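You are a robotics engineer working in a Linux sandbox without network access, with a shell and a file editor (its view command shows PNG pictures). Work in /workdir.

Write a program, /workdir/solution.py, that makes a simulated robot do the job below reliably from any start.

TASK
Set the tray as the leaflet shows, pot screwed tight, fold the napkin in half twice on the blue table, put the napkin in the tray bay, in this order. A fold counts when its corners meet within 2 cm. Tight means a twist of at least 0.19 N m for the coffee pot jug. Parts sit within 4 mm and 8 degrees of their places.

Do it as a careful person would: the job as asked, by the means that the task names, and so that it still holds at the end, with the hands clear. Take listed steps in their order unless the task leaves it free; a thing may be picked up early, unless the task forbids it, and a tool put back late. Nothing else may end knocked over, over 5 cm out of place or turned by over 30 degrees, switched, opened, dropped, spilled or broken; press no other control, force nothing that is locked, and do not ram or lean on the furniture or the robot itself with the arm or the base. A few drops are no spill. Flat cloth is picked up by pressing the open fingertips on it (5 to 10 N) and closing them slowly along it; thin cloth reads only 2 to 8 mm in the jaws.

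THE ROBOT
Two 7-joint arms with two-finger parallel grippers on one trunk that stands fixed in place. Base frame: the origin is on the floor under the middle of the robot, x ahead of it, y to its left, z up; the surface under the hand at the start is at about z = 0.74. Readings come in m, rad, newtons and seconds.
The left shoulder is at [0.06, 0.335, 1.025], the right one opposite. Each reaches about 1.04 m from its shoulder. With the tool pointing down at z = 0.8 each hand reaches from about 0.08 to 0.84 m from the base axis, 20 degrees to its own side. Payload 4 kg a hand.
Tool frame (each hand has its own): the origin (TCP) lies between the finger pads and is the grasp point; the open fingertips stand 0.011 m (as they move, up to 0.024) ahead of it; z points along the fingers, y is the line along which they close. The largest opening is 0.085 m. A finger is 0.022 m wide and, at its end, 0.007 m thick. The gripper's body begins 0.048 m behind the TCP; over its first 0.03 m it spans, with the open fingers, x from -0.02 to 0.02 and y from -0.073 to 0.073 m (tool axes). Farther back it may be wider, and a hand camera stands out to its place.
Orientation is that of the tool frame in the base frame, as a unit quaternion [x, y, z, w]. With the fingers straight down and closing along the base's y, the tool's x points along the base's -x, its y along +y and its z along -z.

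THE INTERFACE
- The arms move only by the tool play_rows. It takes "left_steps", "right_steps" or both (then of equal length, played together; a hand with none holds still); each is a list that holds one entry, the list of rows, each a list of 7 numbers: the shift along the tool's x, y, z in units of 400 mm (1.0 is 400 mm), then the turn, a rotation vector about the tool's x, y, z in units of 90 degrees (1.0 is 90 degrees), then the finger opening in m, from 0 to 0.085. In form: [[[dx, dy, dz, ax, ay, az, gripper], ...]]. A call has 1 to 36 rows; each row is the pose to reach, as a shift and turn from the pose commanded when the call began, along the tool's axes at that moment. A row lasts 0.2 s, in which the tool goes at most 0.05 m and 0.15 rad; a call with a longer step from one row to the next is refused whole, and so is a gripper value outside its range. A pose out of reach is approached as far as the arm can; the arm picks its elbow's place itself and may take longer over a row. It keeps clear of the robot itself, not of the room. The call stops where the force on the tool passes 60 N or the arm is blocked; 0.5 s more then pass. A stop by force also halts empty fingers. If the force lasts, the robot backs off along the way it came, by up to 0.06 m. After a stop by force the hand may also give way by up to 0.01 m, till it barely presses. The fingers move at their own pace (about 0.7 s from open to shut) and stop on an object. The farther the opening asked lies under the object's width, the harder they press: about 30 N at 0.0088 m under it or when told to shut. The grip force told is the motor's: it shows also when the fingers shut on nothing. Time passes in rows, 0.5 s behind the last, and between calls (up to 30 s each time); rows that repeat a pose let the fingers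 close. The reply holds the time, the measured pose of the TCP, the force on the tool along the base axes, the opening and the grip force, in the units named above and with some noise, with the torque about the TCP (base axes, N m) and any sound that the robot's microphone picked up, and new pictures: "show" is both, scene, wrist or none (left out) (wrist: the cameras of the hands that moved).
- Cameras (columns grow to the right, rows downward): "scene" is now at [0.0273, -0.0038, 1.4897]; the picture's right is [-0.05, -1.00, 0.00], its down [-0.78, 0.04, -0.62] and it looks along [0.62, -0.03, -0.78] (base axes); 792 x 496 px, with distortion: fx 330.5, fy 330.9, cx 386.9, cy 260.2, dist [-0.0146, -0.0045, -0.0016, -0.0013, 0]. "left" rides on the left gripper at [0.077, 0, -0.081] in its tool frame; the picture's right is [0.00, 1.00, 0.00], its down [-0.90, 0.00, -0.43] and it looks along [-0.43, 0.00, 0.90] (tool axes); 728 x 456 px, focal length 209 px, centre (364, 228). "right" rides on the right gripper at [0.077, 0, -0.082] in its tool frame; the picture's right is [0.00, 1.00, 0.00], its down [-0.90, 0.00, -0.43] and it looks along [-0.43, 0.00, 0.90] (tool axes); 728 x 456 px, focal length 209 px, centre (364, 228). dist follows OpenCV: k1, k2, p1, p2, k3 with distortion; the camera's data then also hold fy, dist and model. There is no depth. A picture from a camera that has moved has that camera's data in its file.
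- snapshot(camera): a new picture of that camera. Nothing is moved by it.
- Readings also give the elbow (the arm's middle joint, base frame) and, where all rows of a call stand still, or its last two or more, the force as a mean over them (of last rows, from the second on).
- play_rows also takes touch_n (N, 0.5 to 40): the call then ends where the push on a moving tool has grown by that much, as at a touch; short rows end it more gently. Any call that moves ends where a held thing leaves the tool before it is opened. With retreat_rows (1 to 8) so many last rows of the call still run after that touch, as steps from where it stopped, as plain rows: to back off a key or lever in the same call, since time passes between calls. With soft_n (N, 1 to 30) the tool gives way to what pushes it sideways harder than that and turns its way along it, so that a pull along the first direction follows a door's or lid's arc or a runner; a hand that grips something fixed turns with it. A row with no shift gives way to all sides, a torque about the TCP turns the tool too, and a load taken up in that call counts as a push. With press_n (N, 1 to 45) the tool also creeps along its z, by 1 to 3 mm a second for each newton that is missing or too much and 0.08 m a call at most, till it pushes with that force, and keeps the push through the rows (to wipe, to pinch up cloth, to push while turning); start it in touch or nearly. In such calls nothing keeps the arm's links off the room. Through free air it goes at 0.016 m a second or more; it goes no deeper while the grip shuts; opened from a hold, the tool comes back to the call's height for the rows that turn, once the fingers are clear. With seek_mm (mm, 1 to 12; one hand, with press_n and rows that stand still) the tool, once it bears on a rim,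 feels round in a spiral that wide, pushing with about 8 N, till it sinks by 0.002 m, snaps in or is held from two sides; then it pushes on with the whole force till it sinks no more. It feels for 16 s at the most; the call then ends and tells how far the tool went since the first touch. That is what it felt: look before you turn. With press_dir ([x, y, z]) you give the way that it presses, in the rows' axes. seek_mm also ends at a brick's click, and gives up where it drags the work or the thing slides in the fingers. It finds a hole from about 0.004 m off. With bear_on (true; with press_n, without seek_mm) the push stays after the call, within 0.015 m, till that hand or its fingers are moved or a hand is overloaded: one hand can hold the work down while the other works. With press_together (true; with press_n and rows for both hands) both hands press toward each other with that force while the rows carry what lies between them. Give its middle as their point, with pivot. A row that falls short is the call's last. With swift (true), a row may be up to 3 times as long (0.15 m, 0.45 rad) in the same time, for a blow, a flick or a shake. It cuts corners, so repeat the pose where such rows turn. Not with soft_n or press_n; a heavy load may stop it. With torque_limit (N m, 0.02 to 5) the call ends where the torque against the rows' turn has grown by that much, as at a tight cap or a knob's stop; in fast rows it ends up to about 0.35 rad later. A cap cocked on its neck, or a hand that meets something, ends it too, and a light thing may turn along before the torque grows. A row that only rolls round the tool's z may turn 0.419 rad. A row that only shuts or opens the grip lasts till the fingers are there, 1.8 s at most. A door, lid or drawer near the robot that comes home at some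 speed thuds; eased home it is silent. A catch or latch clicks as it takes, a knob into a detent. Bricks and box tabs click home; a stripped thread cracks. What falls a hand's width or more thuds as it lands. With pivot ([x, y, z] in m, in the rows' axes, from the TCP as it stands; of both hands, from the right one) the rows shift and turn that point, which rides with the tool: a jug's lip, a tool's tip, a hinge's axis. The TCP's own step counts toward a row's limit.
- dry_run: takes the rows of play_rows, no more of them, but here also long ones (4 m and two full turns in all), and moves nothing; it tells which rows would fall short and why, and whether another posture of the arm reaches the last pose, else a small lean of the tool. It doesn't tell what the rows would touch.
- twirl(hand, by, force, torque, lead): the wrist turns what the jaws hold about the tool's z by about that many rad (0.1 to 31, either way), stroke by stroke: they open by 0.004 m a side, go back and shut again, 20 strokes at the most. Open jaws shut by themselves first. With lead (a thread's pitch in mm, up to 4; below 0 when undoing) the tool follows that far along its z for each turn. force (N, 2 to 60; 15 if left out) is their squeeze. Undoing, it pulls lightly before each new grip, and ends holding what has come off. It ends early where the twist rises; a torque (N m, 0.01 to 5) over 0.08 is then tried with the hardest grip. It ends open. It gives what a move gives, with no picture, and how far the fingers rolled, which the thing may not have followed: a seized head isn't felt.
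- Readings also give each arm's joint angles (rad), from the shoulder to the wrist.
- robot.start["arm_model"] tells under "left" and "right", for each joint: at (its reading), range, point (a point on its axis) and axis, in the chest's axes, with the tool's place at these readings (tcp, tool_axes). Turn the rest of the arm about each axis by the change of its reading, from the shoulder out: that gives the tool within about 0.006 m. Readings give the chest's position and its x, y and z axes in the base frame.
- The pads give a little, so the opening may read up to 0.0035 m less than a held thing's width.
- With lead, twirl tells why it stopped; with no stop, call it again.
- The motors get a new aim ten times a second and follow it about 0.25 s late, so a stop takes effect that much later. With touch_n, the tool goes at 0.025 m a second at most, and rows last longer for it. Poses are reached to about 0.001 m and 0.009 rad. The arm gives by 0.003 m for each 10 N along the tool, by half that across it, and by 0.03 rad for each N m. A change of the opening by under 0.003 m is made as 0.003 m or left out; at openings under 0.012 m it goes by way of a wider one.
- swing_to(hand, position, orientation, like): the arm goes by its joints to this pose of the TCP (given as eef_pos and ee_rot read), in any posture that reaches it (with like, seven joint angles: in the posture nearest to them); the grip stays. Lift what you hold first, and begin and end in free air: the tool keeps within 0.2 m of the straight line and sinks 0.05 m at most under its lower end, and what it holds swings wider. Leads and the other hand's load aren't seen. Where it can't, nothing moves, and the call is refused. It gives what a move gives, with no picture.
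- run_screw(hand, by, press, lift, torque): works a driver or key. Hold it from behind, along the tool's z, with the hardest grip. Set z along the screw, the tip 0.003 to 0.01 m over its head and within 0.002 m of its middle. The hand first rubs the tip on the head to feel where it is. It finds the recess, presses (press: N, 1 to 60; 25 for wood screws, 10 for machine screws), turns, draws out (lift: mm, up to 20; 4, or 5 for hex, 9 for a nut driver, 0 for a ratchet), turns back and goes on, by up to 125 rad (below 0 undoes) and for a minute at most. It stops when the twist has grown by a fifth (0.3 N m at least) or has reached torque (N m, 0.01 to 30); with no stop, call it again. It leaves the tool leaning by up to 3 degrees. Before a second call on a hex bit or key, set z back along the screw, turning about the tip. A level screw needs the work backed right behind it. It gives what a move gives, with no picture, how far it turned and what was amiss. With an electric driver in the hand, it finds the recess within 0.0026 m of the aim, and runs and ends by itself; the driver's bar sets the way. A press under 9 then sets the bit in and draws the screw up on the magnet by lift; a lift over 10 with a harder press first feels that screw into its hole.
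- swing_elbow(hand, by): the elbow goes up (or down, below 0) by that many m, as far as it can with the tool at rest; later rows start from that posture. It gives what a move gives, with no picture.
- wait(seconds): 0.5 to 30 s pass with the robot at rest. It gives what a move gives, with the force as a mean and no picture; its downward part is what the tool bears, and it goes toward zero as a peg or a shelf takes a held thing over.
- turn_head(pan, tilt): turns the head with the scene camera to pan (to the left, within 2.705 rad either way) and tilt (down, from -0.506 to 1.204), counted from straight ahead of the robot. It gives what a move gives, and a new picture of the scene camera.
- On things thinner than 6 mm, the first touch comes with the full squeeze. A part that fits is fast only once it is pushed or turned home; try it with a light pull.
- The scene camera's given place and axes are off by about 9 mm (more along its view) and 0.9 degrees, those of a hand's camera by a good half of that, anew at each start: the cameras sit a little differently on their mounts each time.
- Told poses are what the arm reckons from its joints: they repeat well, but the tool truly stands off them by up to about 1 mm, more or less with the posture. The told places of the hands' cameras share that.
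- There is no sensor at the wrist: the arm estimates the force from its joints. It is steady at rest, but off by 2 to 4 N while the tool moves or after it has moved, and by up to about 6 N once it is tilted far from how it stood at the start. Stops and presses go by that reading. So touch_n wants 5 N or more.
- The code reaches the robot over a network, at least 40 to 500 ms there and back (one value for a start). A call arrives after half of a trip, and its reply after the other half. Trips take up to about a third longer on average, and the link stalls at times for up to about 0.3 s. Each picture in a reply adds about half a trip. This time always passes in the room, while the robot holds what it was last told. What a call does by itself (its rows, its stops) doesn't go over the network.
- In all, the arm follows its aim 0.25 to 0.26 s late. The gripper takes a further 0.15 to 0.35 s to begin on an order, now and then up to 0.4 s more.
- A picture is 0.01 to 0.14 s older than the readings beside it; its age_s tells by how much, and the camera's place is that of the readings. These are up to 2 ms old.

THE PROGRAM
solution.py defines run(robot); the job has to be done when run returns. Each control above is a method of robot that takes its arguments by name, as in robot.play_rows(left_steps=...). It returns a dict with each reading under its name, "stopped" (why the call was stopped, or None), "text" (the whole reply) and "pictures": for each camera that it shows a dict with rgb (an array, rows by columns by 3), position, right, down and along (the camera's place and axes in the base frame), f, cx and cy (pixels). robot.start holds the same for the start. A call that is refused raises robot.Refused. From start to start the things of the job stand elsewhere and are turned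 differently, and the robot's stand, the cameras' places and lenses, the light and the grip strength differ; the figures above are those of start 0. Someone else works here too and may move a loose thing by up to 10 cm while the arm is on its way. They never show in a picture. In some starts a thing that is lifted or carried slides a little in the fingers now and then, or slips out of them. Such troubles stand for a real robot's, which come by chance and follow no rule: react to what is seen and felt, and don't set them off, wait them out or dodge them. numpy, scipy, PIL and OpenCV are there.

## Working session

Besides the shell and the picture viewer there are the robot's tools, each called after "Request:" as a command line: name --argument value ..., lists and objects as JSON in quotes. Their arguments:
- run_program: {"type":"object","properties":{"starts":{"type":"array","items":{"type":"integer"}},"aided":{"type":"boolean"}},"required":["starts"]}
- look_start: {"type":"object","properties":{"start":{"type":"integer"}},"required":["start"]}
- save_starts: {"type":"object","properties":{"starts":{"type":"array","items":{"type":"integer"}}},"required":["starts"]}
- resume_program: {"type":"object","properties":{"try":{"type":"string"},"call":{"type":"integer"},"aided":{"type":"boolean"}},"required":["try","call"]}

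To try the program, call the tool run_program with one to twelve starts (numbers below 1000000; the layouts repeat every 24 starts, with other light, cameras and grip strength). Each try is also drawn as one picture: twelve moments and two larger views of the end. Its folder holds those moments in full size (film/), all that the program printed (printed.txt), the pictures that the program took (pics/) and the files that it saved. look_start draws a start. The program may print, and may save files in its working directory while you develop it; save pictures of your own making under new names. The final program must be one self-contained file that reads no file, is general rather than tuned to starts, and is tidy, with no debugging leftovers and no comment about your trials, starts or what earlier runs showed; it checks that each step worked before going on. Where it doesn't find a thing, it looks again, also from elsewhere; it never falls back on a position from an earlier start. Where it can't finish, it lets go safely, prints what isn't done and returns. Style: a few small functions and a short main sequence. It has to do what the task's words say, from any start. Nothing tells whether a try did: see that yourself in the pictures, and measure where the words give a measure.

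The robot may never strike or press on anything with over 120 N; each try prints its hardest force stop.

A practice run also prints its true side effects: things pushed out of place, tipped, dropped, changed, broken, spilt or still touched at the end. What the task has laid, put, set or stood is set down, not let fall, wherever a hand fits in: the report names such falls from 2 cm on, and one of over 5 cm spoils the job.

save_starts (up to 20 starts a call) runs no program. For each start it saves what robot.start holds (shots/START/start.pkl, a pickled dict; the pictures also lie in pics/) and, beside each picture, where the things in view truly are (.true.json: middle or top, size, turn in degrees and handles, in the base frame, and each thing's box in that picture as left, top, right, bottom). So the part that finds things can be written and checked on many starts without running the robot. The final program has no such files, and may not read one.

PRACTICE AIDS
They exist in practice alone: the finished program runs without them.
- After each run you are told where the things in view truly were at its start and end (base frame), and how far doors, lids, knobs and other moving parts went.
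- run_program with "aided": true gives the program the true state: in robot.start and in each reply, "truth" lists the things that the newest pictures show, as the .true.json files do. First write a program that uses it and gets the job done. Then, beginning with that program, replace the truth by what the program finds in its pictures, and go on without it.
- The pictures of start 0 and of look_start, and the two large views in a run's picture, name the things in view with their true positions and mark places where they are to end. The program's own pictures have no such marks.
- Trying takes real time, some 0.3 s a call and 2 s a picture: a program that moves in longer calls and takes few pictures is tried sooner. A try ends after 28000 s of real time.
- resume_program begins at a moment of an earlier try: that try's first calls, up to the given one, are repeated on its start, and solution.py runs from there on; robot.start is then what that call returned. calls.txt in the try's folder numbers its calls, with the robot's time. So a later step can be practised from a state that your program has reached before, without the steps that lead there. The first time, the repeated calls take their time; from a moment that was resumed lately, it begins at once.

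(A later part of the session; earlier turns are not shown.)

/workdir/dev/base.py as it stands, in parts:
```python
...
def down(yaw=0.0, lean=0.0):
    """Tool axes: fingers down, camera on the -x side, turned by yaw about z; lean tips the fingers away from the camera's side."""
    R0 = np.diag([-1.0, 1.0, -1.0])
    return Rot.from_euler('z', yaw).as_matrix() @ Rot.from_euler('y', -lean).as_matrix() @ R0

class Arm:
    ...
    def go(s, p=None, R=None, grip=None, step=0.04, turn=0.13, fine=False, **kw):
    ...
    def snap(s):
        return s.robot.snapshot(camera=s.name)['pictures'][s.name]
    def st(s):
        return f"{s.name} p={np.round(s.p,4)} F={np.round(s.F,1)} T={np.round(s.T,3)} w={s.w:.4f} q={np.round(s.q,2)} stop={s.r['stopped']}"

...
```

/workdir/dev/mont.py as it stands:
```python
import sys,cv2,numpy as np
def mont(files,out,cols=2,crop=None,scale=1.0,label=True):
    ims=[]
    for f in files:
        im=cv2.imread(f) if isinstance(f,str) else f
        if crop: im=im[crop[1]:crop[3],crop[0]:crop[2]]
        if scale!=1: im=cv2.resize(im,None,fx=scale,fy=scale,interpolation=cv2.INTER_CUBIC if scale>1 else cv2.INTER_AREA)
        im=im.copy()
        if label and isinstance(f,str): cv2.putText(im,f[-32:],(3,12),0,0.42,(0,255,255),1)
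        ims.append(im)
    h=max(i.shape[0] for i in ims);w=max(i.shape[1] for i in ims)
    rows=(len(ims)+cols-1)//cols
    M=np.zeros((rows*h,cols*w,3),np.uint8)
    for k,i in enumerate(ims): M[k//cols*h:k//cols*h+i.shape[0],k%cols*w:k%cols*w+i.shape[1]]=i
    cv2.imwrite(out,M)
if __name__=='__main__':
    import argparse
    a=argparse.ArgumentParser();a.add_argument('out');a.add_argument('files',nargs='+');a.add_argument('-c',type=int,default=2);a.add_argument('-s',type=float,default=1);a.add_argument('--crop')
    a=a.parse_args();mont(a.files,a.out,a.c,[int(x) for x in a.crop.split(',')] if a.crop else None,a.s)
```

View /workdir/v/a.png

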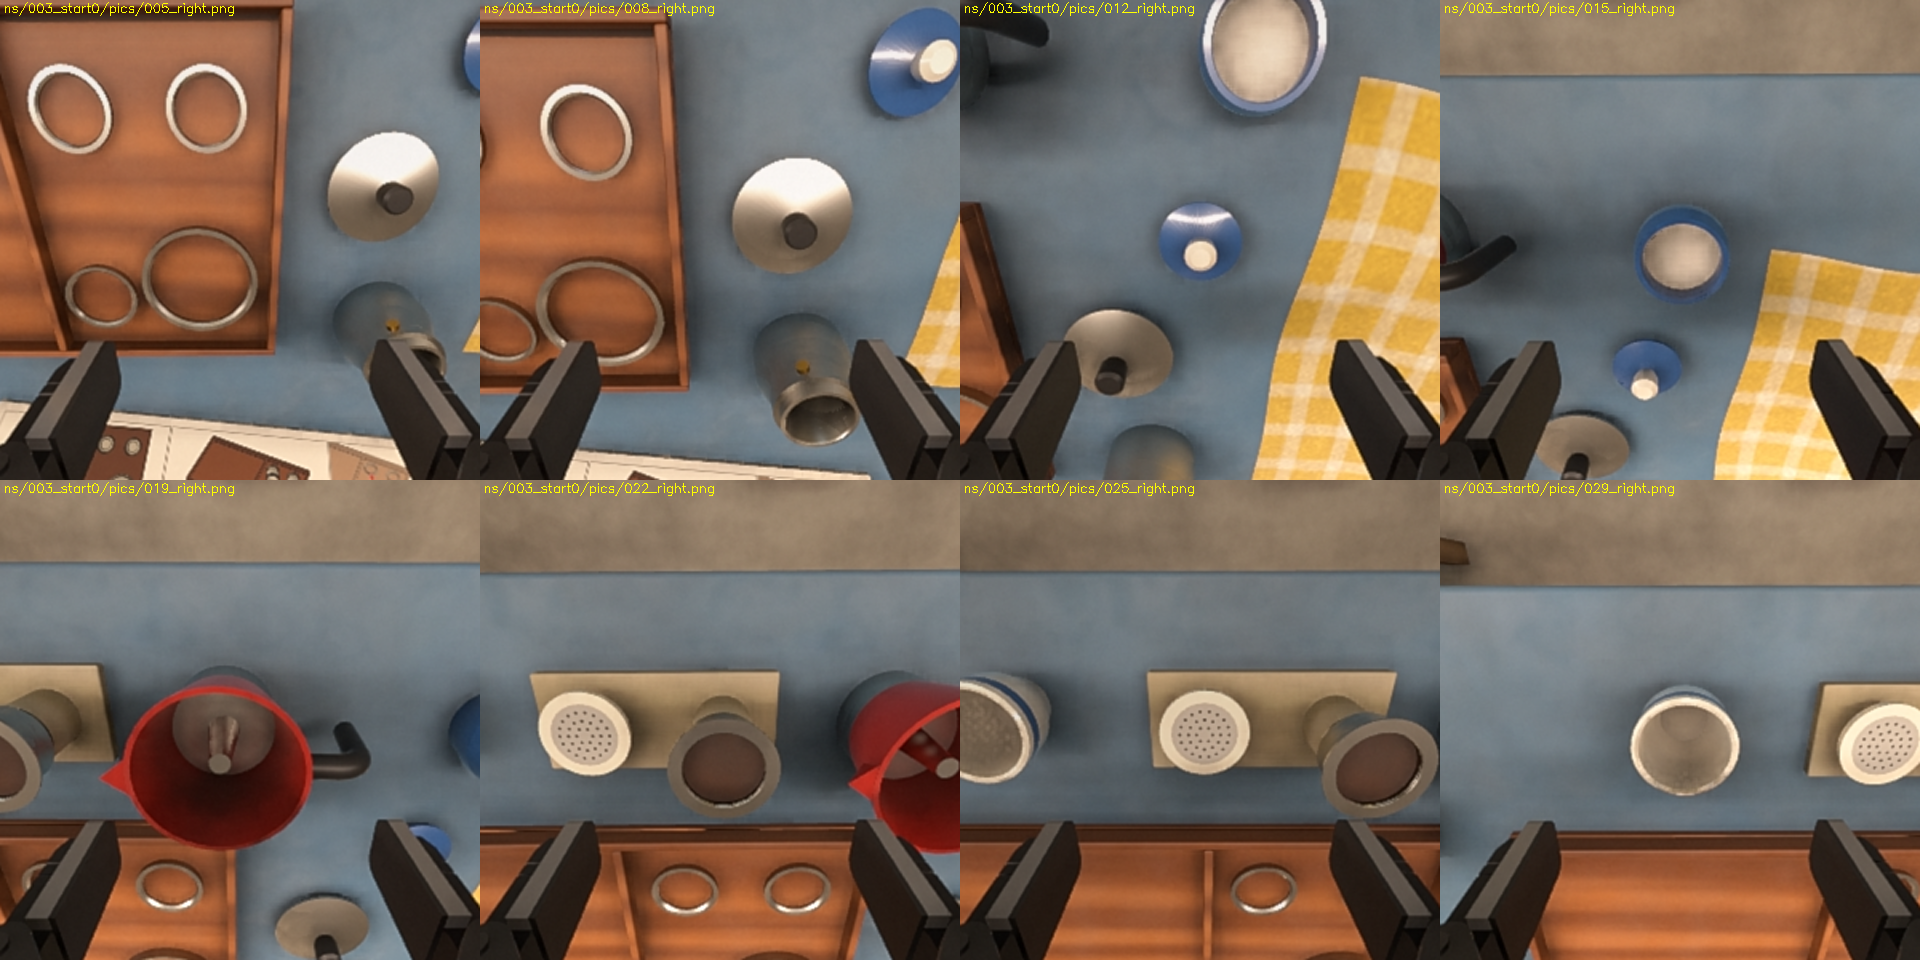

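View /workdir/v/b.png

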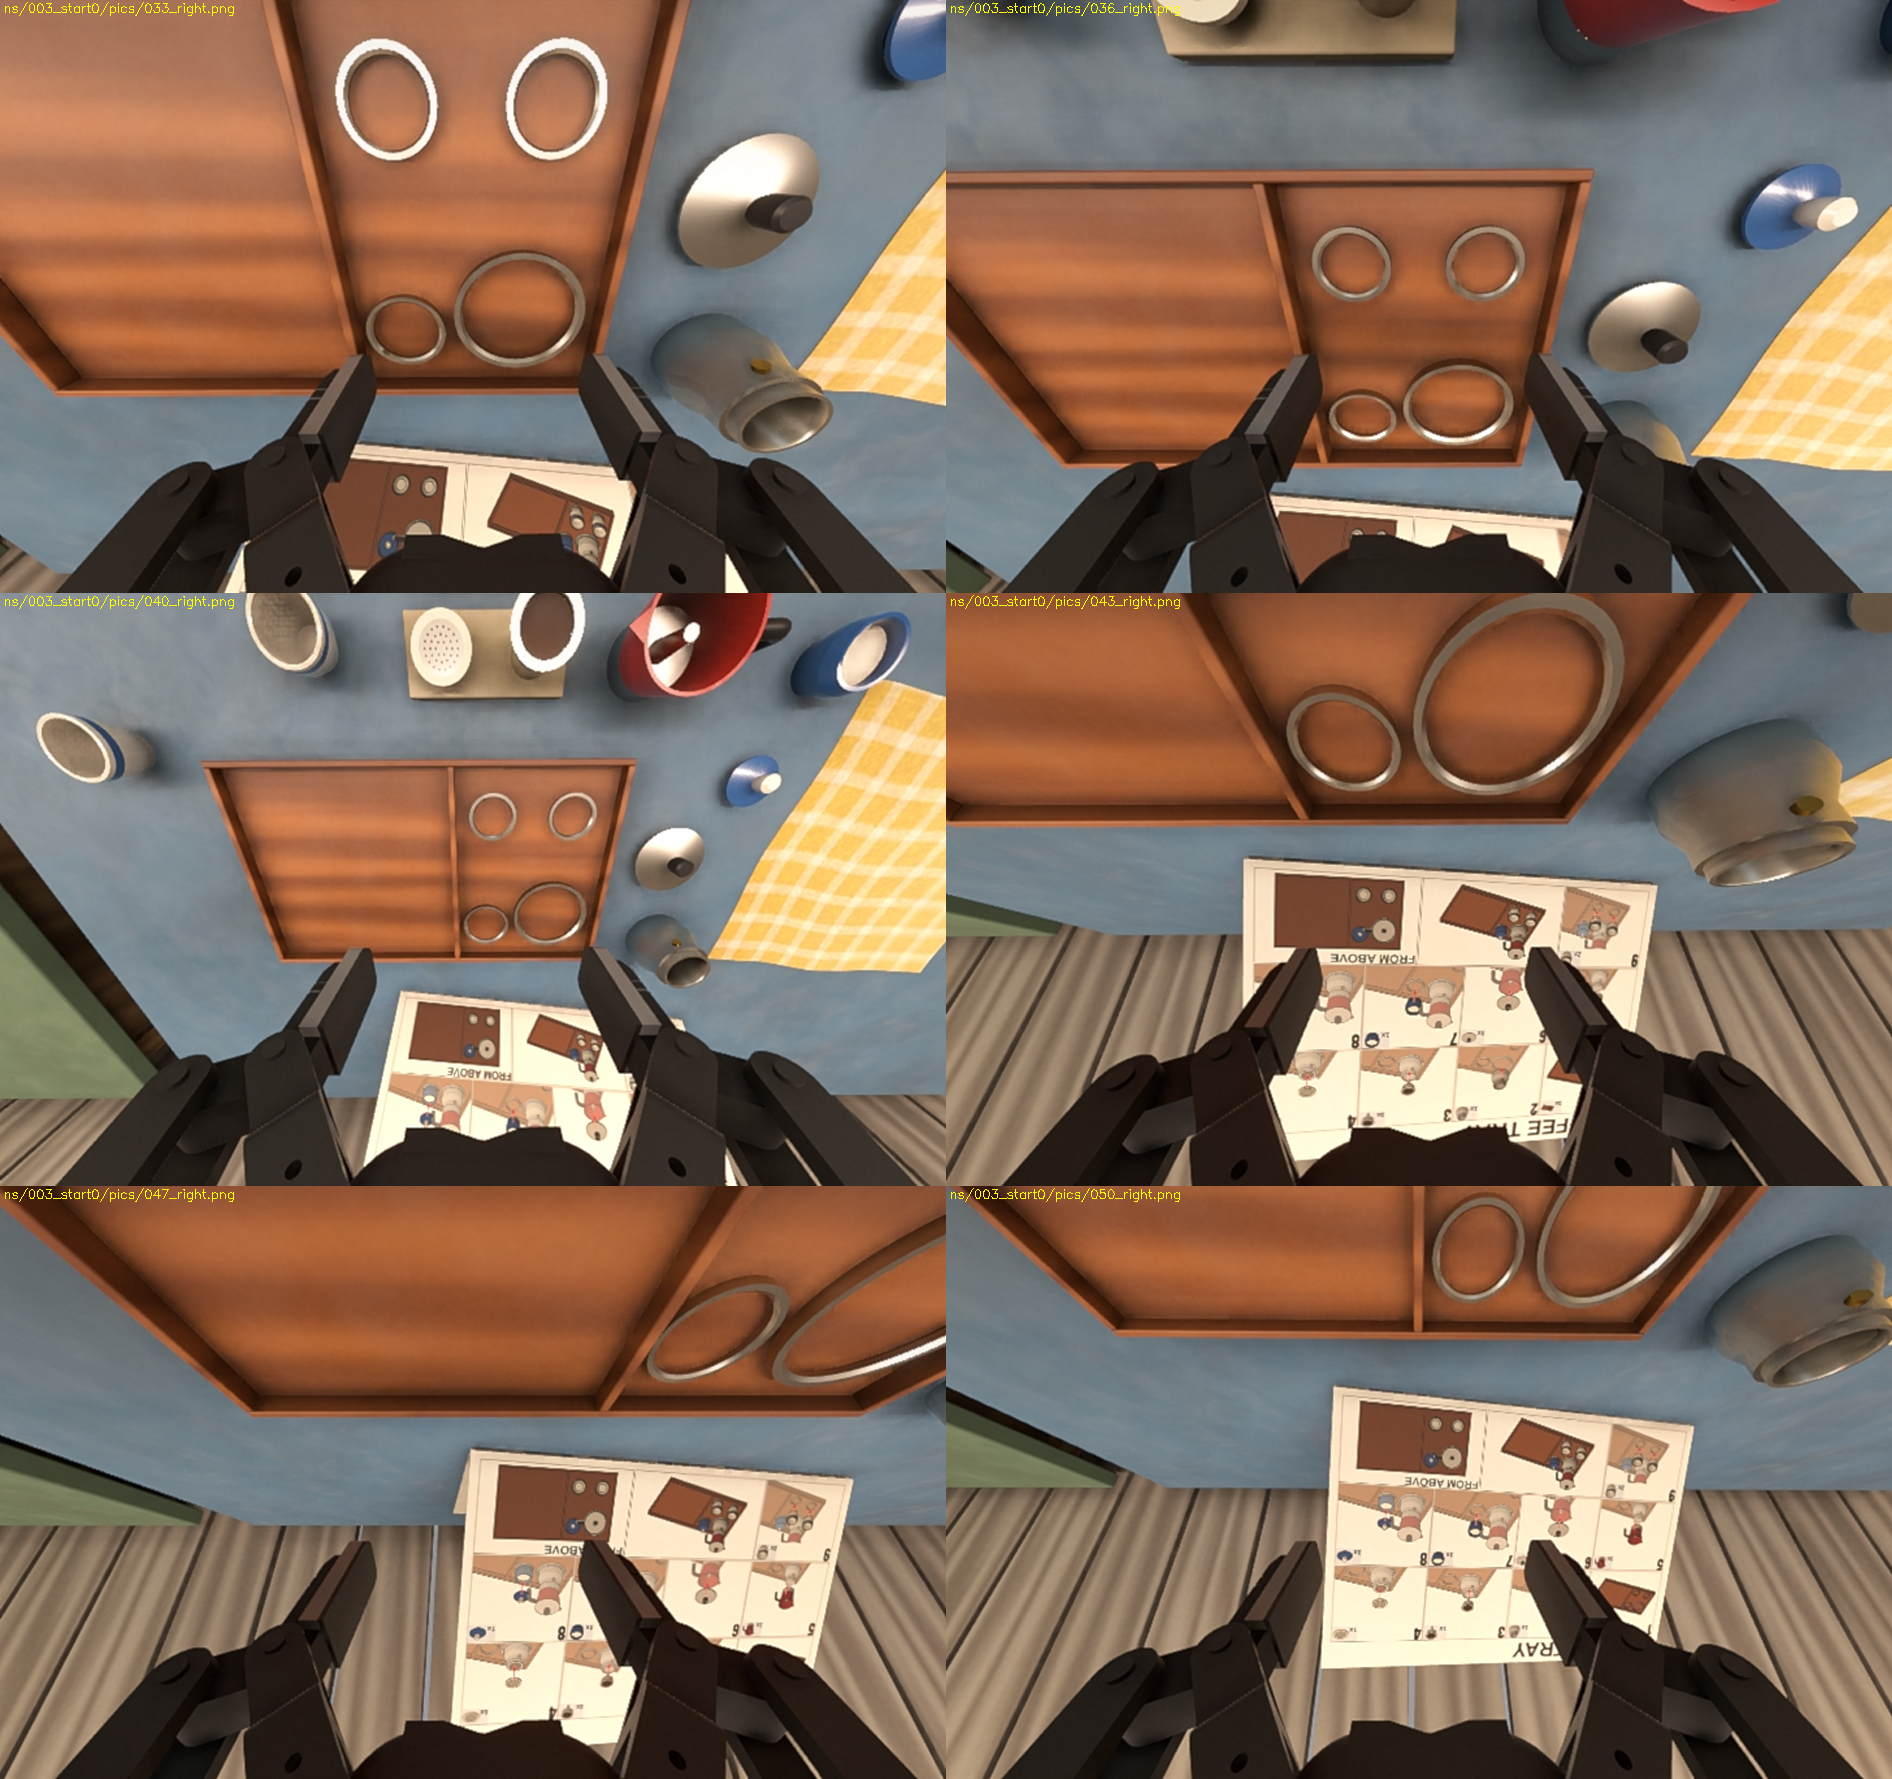

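```bash
cd /workdir; cat > dev/e2.py <<'E'
def pose(head, lean):
    """camera on top; fingers lean toward heading"""
    return down(np.pi + head, -lean)
def run(robot):
    L, Rr = Arm(robot, 'left'), Arm(robot, 'right')
    L.go([0.45, 0.4, 1.05])
    Rr.go([0.5,-0.3,1.0], down(-1.5)); Rr.go([0.5,-0.3,1.0], down(-3.0)); print(Rr.st())
    for y in (-0.03, -0.17):
      for z in (0.80, 0.90):
        Rr.go([0.88 + (z-0.8)*0.3, y, z+0.02], pose(0.0, 1.45), fine=True); Rr.snap(); print(Rr.st())
    Rr.go([0.6,-0.2,0.95], pose(0, 0.6))
    Rr.go([0.42,-0.2,0.95], pose(0, 0.0)); print(Rr.st())
    # side views from in front of the table, camera low
    Rr.go([0.42,-0.2,0.95], down(-1.5)); Rr.go([0.45,-0.2,0.95], down(0,0.5)); print(Rr.st())
    for y in (-0.33, -0.19, -0.05, 0.08):
        Rr.go([0.535, y, 0.865], down(0, 0.75), fine=True); Rr.snap(); print(Rr.st())
    Rr.go([0.5,-0.3,1.0], down(0))
    L.go([0.6,0.2,0.95], down(-0.5,0.3))
    L.go([0.62,0.08,0.86], down(-0.3,0.6), fine=True); L.snap(); print(L.st())
    L.go([0.77,0.06,0.86], down(-0.3,0.6), fine=True); L.snap(); print(L.st())
E
cat dev/base.py dev/e2.py > solution.py
```

```text
(no output)
```

Request:
run_program --starts '[0]' --aided true

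```text
start 0: the program ran to its end; ended at 61 s after 39 calls; force stops 0; side effects: none; picture: runs/004_start0/film.png
truly, at the start (base frame, m): coffee pot boiler middle [0.812, 0.027, 0.772], turned -70.0 degrees; coffee funnel middle [0.53, -0.155, 0.779], turned -90.0 degrees; filter gasket middle [0.53, -0.225, 0.762], turned -90.0 degrees; coffee pot lid middle [0.706, 0.012, 0.757], turned -91.0 degrees; demitasse middle [0.522, -0.329, 0.762], turned 122.0 degrees; demitasse middle [0.596, -0.519, 0.762], turned -87.0 degrees; blue sugar bowl middle [0.537, 0.089, 0.758], turned -120.0 degrees; sugar bowl lid middle [0.626, 0.066, 0.755], turned -86.0 degrees; coffee pot jug middle [0.532, -0.05, 0.775], turned 90.0 degrees; napkin middle [0.713, 0.273, 0.74], its own corners [[0.57, 0.443, 0.741], [0.545, 0.141, 0.741], [0.847, 0.11, 0.741], [0.872, 0.411, 0.742]], 100% lying open; blue table top [0.815, 0.0, 0.74], turned -90.0 degrees; tray bay top [0.72, -0.332, 0.745], turned -90.0 degrees; funnel rest middle [0.53, -0.19, 0.759], turned -90.0 degrees; coffee tray middle [0.72, -0.25, 0.75], turned -90.0 degrees
truly, at the end (base frame, m): coffee pot boiler middle [0.812, 0.027, 0.772], turned -70.0 degrees; coffee funnel middle [0.53, -0.155, 0.779], turned -90.0 degrees; filter gasket middle [0.53, -0.225, 0.762], turned -90.0 degrees; coffee pot lid middle [0.706, 0.012, 0.757], turned -91.0 degrees; demitasse middle [0.522, -0.329, 0.762], turned 122.0 degrees; demitasse middle [0.596, -0.519, 0.762], turned -87.0 degrees; blue sugar bowl middle [0.537, 0.089, 0.758], turned -120.0 degrees; sugar bowl lid middle [0.626, 0.066, 0.755], turned -86.0 degrees; coffee pot jug middle [0.532, -0.05, 0.775], turned 90.0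 degrees; napkin middle [0.713, 0.273, 0.74], its own corners [[0.57, 0.443, 0.741], [0.545, 0.141, 0.741], [0.847, 0.11, 0.741], [0.872, 0.411, 0.742]], 100% lying open; blue table top [0.815, 0.0, 0.74], turned -90.0 degrees; tray bay top [0.72, -0.332, 0.745], turned -90.0 degrees; funnel rest middle [0.53, -0.19, 0.759], turned -90.0 degrees; coffee tray leaflet middle [1.025, -0.111, 0.873], turned -99.0 degrees; coffee tray middle [0.72, -0.25, 0.75], turned -90.0 degrees
right p=[ 0.5004 -0.3004  0.9996] F=[-1.4 -0.3 -0.7] T=[-0.02 -0.15 -0.07] w=0.0851 q=[-0.21  0.39 -0.4   1.56  0.16  1.22 -0.08] stop=None
right p=[ 0.8791 -0.026   0.8245] F=[ 1.2 -0.4  0.4] T=[-0.2   0.19  0.27] w=0.0851 q=[ 1.07  1.82  1.51  1.19 -0.44 -0.16 -1.33] stop=None
right p=[ 0.9097 -0.0311  0.9213] F=[ 2.  -1.   0.2] T=[-0.14  0.15  0.32] w=0.0851 q=[ 0.99  1.56  1.36  1.16 -0.24 -0.17 -1.21] stop=None
right p=[ 0.88   -0.1704  0.8194] F=[ 1.6 -0.3  0.3] T=[-0.26  0.43  0.34] w=0.0851 q=[ 0.92  1.77  1.36  1.44 -0.32 -0.56 -1.32] stop=None
right p=[ 0.9105 -0.1701  0.9192] F=[ 2.7 -0.6  1.1] T=[-0.17  0.44  0.38] w=0.0851 q=[ 0.87  1.53  1.33  1.41 -0.08 -0.54 -1.32] stop=None
right p=[ 0.4199 -0.1997  0.9507] F=[ 0.9  1.  -0.2] T=[-0.07  0.14 -0.02] w=0.0851 q=[ 0.01  0.31 -0.43  1.85  0.15  1.01 -0.5 ] stop=None
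right p=[ 0.4498 -0.1998  0.95  ] F=[1.7 0.4 0.7] T=[-0.27  0.24  0.01] w=0.0851 q=[-0.39  0.25 -1.02  2.2   0.98  0.58  1.78] stop=None
right p=[ 0.5346 -0.3308  0.8647] F=[1.3 0.2 0.6] T=[-0.16  0.35  0.08] w=0.0851 q=[-0.68  0.73 -0.96  2.42  2.38  0.78  0.92] stop=None
right p=[ 0.5359 -0.1896  0.8646] F=[1.5 1.3 0.4] T=[-0.21  0.23  0.09] w=0.0851 q=[-0.19  0.76 -0.96  2.3   2.06  1.    0.85] stop=None
right p=[ 0.5353 -0.0501  0.8651] F=[ 2.4 -0.5 -0.4] T=[-0.01  0.2   0.17] w=0.0851 q=[ 0.2   0.86 -0.94  2.04  1.84  1.14  0.89] stop=None
right p=[0.5338 0.0796 0.864 ] F=[ 2.8 -2.2  0.7] T=[0.18 0.4  0.5 ] w=0.0851 q=[ 0.47  0.98 -0.92  1.68  1.72  1.25  1.03] stop=None
left p=[0.6198 0.0805 0.8609] F=[-2.3 -0.2  0. ] T=[-0.01 -0.17  0.2 ] w=0.0851 q=[ 0.39  0.63 -0.1   1.85  1.18  0.16  1.86] stop=None
left p=[0.7698 0.061  0.8596] F=[-0.3 -0.4 -0.9] T=[0.   0.04 0.28] w=0.0851 q=[ 0.13  0.95 -0.52  1.27  0.95  0.52  2.38] stop=None
```

```bash
cd /workdir; P=($(ls runs/004_start0/pics/*.png | tail -n +4)); echo ${P[@]}; python3 - <<'E'
import cv2,glob,sys
sys.path.insert(0,'dev')
from mont import mont
P=sorted(glob.glob('runs/004_start0/pics/*.png'))[3:]
mont(P[:4],'v/a.png',2,None,1.35)
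mont([cv2.imread(p)[::-1,::-1][130:400,164:564] for p in P[4:]],'v/b.png',2,None,2.2)
E
```

```text
runs/004_start0/pics/008_right.png runs/004_start0/pics/011_right.png runs/004_start0/pics/015_right.png runs/004_start0/pics/019_right.png runs/004_start0/pics/028_right.png runs/004_start0/pics/031_right.png runs/004_start0/pics/035_right.png runs/004_start0/pics/039_right.png runs/004_start0/pics/045_left.png runs/004_start0/pics/049_left.png
```

View /workdir/v/a.png

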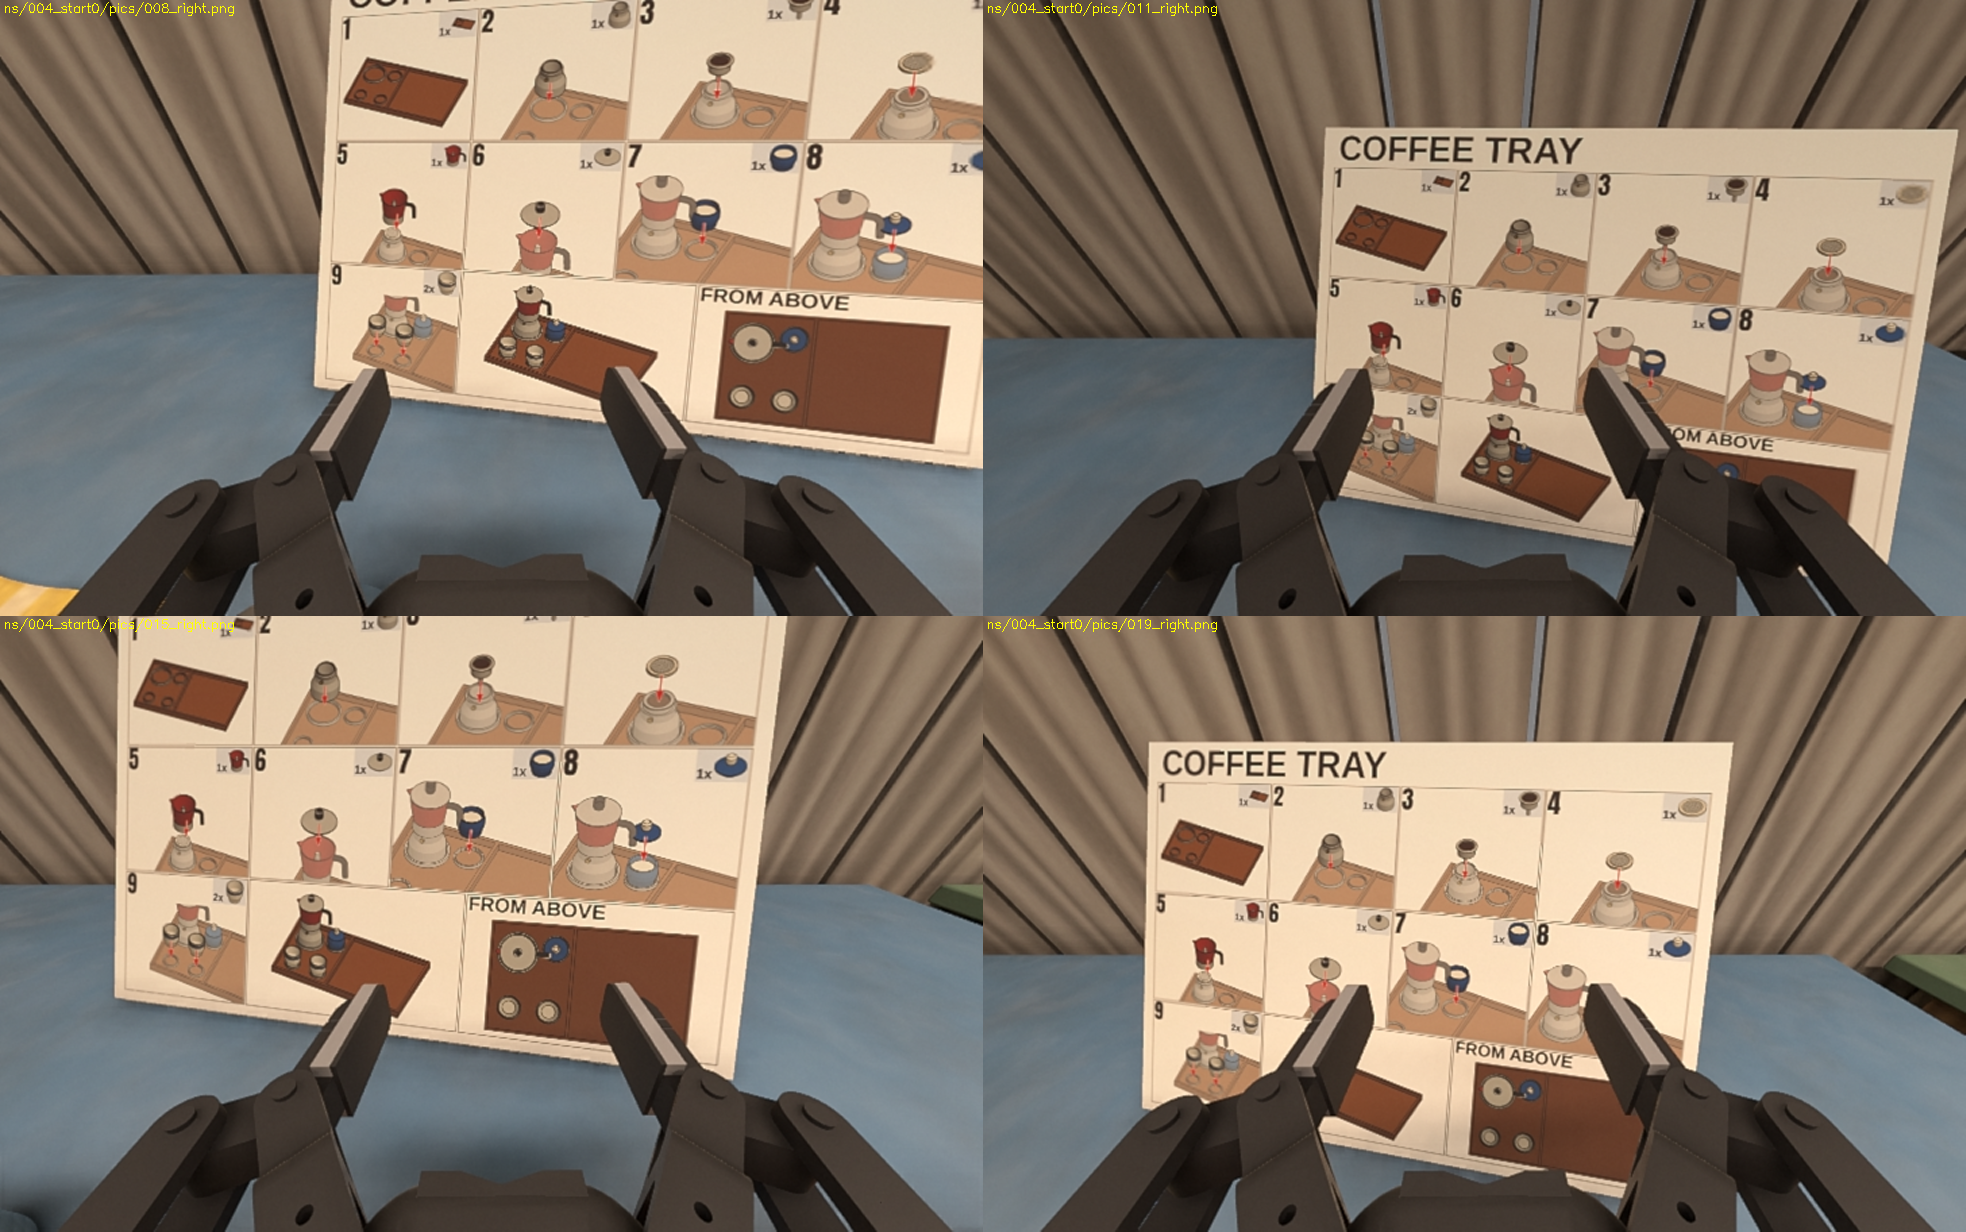

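View /workdir/v/b.png

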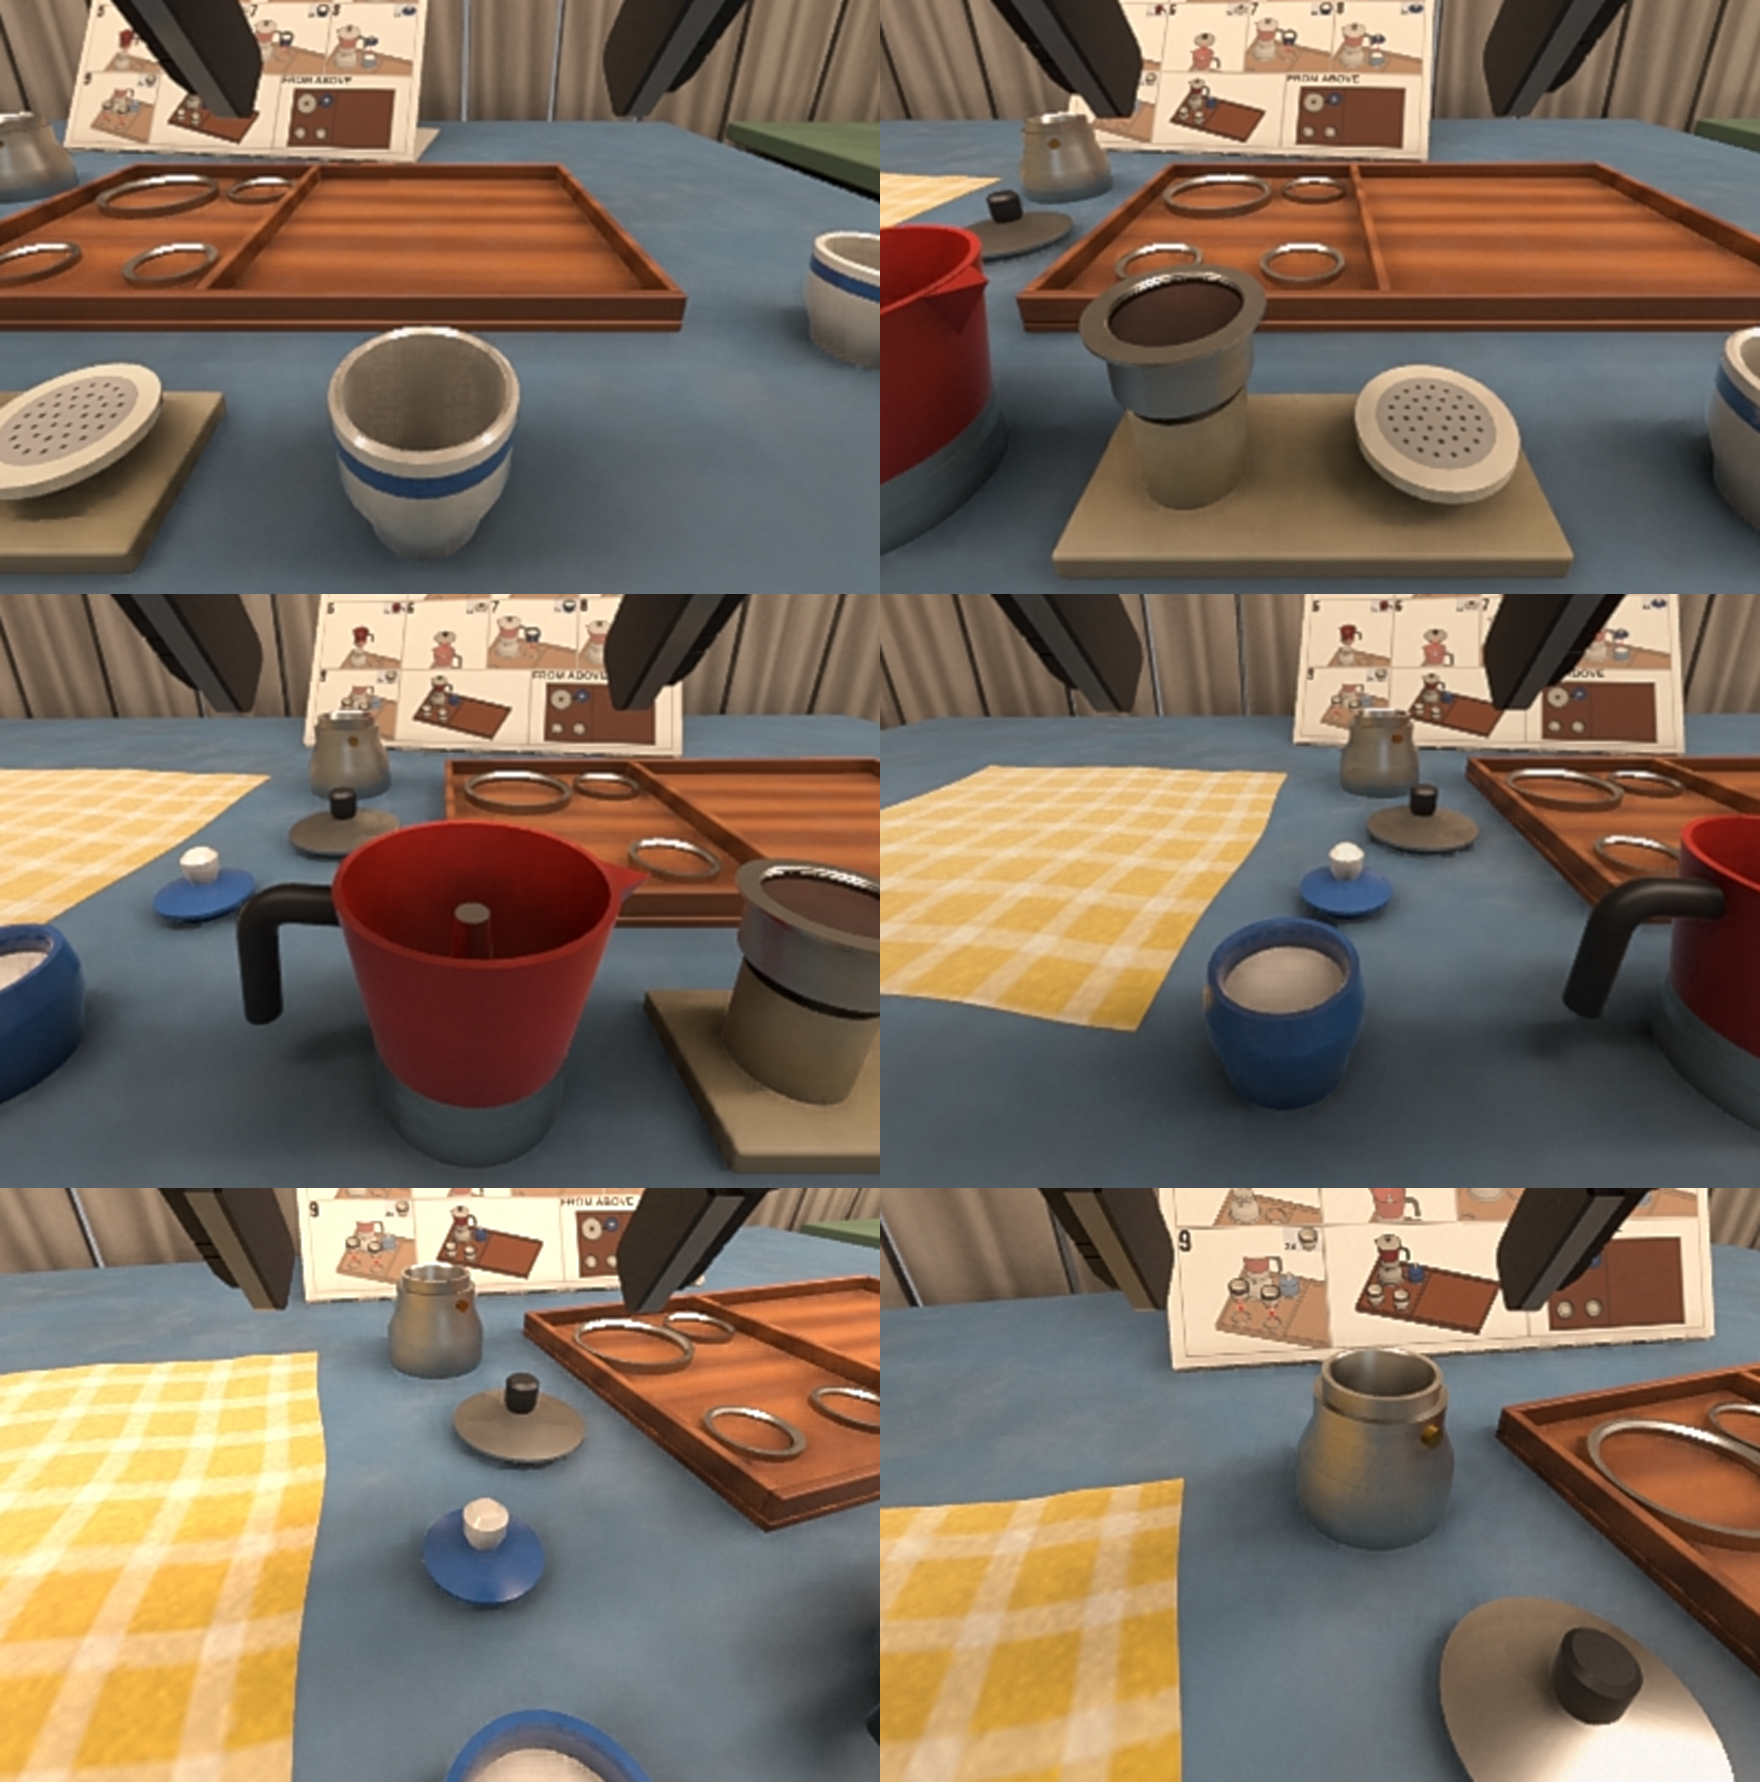

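```bash
cd /workdir
python3 - <<'E'
import pickle,numpy as np
from scipy.spatial.transform import Rotation as Rot
for s in range(0,40,2):
    st=pickle.load(open(f'shots/{s}/start.pkl','rb'))
    o=[]
    for c in ['scene','left','right']:
        p=st['pictures'][c]
        x=f"{p['rgb'].shape[:2]} f{p['f']:.0f} c{p['cx']:.0f},{p['cy']:.0f} {p.get('model','')}"
        if c!='scene':
            R=Rot.from_quat(st[c+'_ee_rot']).as_matrix()
            x+=str(np.round(R.T@(p['position']-st[c+'_eef_pos']),3))+str(np.round(R.T@p['along'],2))
        o.append(x)
    print(s,*o,st['head pan, tilt'],st['chest position'][2])
E
```

```text
0 (496, 792) f330 c387,260 radial (456, 728) f209 c364,228 [ 0.077  0.001 -0.082][-0.43  0.    0.9 ] (456, 728) f209 c364,228 [ 0.076  0.    -0.081][-0.43 -0.    0.9 ] [-0.045, 0.901] 1.0248
2 (496, 792) f380 c387,260 radial (456, 728) f209 c364,228 [ 0.078 -0.    -0.082][-0.43 -0.    0.9 ] (456, 728) f209 c364,228 [ 0.077  0.001 -0.081][-0.43 -0.    0.9 ] [0.072, 1.025] 1.0246
4 (496, 792) f353 c387,260 radial (456, 728) f209 c364,228 [ 0.078  0.001 -0.082][-0.43 -0.    0.9 ] (456, 728) f209 c364,228 [ 0.077  0.001 -0.081][-0.43  0.    0.9 ] [-0.049, 0.953] 1.0247
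6 (496, 792) f360 c387,260 radial (456, 728) f209 c364,228 [ 0.077 -0.001 -0.082][-0.43 -0.    0.9 ] (456, 728) f209 c364,228 [ 0.078 -0.    -0.081][-0.43  0.    0.9 ] [-0.091, 0.923] 1.0249
8 (496, 792) f339 c387,260 radial (456, 728) f209 c364,228 [ 0.077  0.001 -0.082][-0.43 -0.    0.9 ] (456, 728) f209 c364,228 [ 0.076  0.    -0.081][-0.43  0.    0.9 ] [0.045, 0.901] 1.0248
10 (496, 792) f435 c387,260 radial (456, 728) f209 c364,228 [ 0.076  0.001 -0.082][-0.43 -0.    0.9 ] (456, 728) f209 c364,228 [ 0.076 -0.001 -0.081][-0.43 -0.    0.9 ] [-0.117, 0.88] 1.0248
12 (496, 792) f348 c387,260 radial (456, 728) f209 c364,228 [ 0.076 -0.    -0.082][-0.43  0.    0.9 ] (456, 728) f209 c364,228 [ 0.077 -0.001 -0.081][-0.43 -0.    0.9 ] [0.03, 0.888] 1.0249
14 (496, 792) f369 c387,260 radial (456, 728) f209 c364,228 [ 0.077  0.001 -0.082][-0.43 -0.    0.9 ] (456, 728) f209 c364,228 [ 0.076  0.    -0.081][-0.43 -0.    0.9 ] [0.024, 0.915] 1.0249
16 (496, 792) f428 c387,260 radial (456, 728) f209 c364,228 [ 0.076 -0.    -0.082][-0.43  0.    0.9 ] (456, 728) f209 c364,228 [ 0.077 -0.001 -0.081][-0.43  0.    0.9 ] [0.061, 0.906] 1.0248
18 (496, 792) f409 c387,260 radial (456, 728) f209 c364,228 [ 0.077 -0.001 -0.082][-0.43  0.    0.9 ] (456, 728) f209 c364,228 [ 0.077 -0.    -0.081][-0.43  0.    0.9 ] [-0.112, 0.888] 1.0249
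20 (496, 792) f382 c387,260 radial (456, 728) f209 c364,228 [ 0.076 -0.    -0.082][-0.43  0.    0.9 ] (456, 728) f209 c364,228 [ 0.077 -0.001 -0.081][-0.43 -0.    0.9 ] [0.016, 0.899] 1.0247
22 (496, 792) f402 c387,260 radial (456, 728) f209 c364,228 [ 0.076  0.    -0.082][-0.43  0.    0.9 ] (456, 728) f209 c364,228 [ 0.077 -0.001 -0.081][-0.43  0.    0.9 ] [0.059, 0.897] 1.0248
24 (496, 792) f347 c387,260 radial (456, 728) f209 c364,228 [ 0.076 -0.001 -0.082][-0.43 -0.    0.9 ] (456, 728) f209 c364,228 [ 0.077 -0.    -0.081][-0.43 -0.    0.9 ] [0.005, 0.846] 1.0247
26 (496, 792) f380 c387,260 radial (456, 728) f209 c364,228 [ 0.077  0.001 -0.082][-0.43 -0.    0.9 ] (456, 728) f209 c364,228 [ 0.076 -0.    -0.081][-0.43 -0.    0.9 ] [0.065, 0.951] 1.0248
28 (496, 792) f376 c387,260 radial (456, 728) f209 c364,228 [ 0.077  0.    -0.082][-0.43 -0.    0.9 ] (456, 728) f209 c364,228 [ 0.076  0.    -0.081][-0.43 -0.    0.9 ] [-0.075, 0.951] 1.0249
30 (496, 792) f330 c387,260 radial (456, 728) f209 c364,228 [ 0.077 -0.    -0.082][-0.43 -0.    0.9 ] (456, 728) f209 c364,228 [ 0.077  0.001 -0.081][-0.43  0.    0.9 ] [-0.058, 0.897] 1.0246
32 (496, 792) f404 c387,260 radial (456, 728) f209 c364,228 [ 0.077 -0.    -0.082][-0.43 -0.    0.9 ] (456, 728) f209 c364,228 [ 0.077 -0.001 -0.081][-0.43 -0.    0.9 ] [0.049, 0.899] 1.0248
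34 (496, 792) f370 c387,260 radial (456, 728) f209 c364,228 [ 0.077 -0.001 -0.082][-0.43  0.    0.9 ] (456, 728) f209 c364,228 [ 0.078  0.    -0.081][-0.43  0.    0.9 ] [-0.134, 0.901] 1.0247
36 (496, 792) f440 c387,260 radial (456, 728) f209 c364,228 [ 0.077  0.001 -0.082][-0.43  0.    0.9 ] (456, 728) f209 c364,228 [ 0.077  0.001 -0.081][-0.43  0.    0.9 ] [-0.002, 0.864] 1.0247
38 (496, 792) f331 c387,260 radial (456, 728) f209 c364,228 [ 0.076 -0.    -0.082][-0.43  0.    0.9 ] (456, 728) f209 c364,228 [ 0.077 -0.001 -0.081][-0.43  0.    0.9 ] [0.023, 0.918] 1.0248
```

```bash
cd /workdir; cat > dev/geo.py <<'E'
import json,cv2,numpy as np,glob
from scipy.spatial.transform import Rotation as Rot
from scipy.optimize import least_squares
def load(png):
    d=json.load(open(png[:-4]+'.json')); d['rgb']=cv2.imread(png)[:,:,::-1].copy()
    for k in ('position','right','down','along'): d[k]=np.array(d[k])
    return d
def cam(d,cal=None):
    A=np.c_[d['right'],d['down'],d['along']]; u,_,vt=np.linalg.svd(A); A=u@vt; p=d['position']
    if cal is not None: p=p+A@cal[:3]; A=A@Rot.from_rotvec(cal[3:6]).as_matrix()
    return p,A
def proj(d,P,cal=None):
    p,A=cam(d,cal); q=(np.asarray(P)-p)@A; x=q[...,0]/q[...,2]; y=q[...,1]/q[...,2]
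    if 'dist' in d:
        k1,k2,p1,p2,k3=d['dist']; r=x*x+y*y; g=1+r*(k1+r*(k2+r*k3))
        x,y=x*g+2*p1*x*y+p2*(r+2*x*x),y*g+p1*(r+2*y*y)+2*p2*x*y
    return np.stack([d['f']*x+d['cx'],d.get('fy',d['f'])*y+d['cy']],-1)
def plane(d,o,u,v,hu,hv,res,cal=None):
    a=np.arange(-hu,hu+1e-9,res); b=np.arange(-hv,hv+1e-9,res)
    P=np.array(o)+a[None,:,None]*np.array(u)+b[:,None,None]*np.array(v)
    m=proj(d,P,cal).astype(np.float32)
    return cv2.remap(d['rgb'],m[...,0],m[...,1],cv2.INTER_CUBIC)
def ba(pics,verbose=True):
    sift=cv2.SIFT_create(contrastThreshold=0.015); K=[]
    for d in pics:
        g=cv2.cvtColor(d['rgb'],cv2.COLOR_RGB2GRAY); m=np.ones_like(g); m[265:]=0
        g2=cv2.resize(g,None,fx=2,fy=2,interpolation=cv2.INTER_CUBIC)
        k,de=sift.detectAndCompute(g2,cv2.resize(m,None,fx=2,fy=2)); K.append((np.array([x.pt for x in k])/2-0.25-0.125,de))
    M=[]
    for i in range(len(pics)):
        for j in range(i):
            ms=cv2.BFMatcher().knnMatch(K[i][1],K[j][1],k=2)
            ms=[a for a,b in ms if a.distance<0.75*b.distance]
            if len(ms)>6 and np.linalg.norm(pics[i]['position']-pics[j]['position'])>0.02: M.append((i,j,K[i][0][[a.queryIdx for a in ms]],K[j][0][[a.trainIdx for a in ms]]))
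    def ray(d,uv,cal):
        p,A=cam(d,cal); r=np.c_[(uv[:,0]-d['cx'])/d['f'],(uv[:,1]-d['cy'])/d['f'],np.ones(len(uv))]@A.T
        return p,r/np.linalg.norm(r,axis=1)[:,None]
    def res(cal):
        o=[]
        for i,j,a,b in M:
            p,r=ray(pics[i],a,cal); q,s=ray(pics[j],b,cal); t=(q-p)/np.linalg.norm(q-p)
            n1=np.cross(t,r);n2=np.cross(t,s)
            o.append(np.sum(n1*s,1)/np.sqrt(np.sum(n1**2,1)+np.sum(n2**2,1))*209)
        return np.concatenate(o)
    x=np.zeros(6)
    for fs in (3,1,0.4): r=least_squares(res,x,loss='cauchy',f_scale=fs,x_scale=0.01); x=r.x
    e=r.fun; ok=abs(e)<1
    if verbose: print('n',len(e),ok.sum(),'rms',e[ok].std(),'cal',np.round(x[:3]*1e3,2),np.round(np.degrees(x[3:]),3),'sd',np.round(np.sqrt(np.diag(np.linalg.inv(r.jac.T@r.jac)))*0.4*1e3,2))
    return x
if __name__=='__main__':
    P=[load(p) for p in sorted(glob.glob('runs/00[34]_start0/pics/*right.png'))]
    x=ba(P); np.save('v/cal0r.npy',x)
E
python3 dev/geo.py
```

```text
n 16193 5421 rms 0.2790328210442036 cal [-1.72 -1.59  5.12] [-0.314  0.176  0.131] sd [0.08 0.07 0.16 0.29 0.19 0.13]
```

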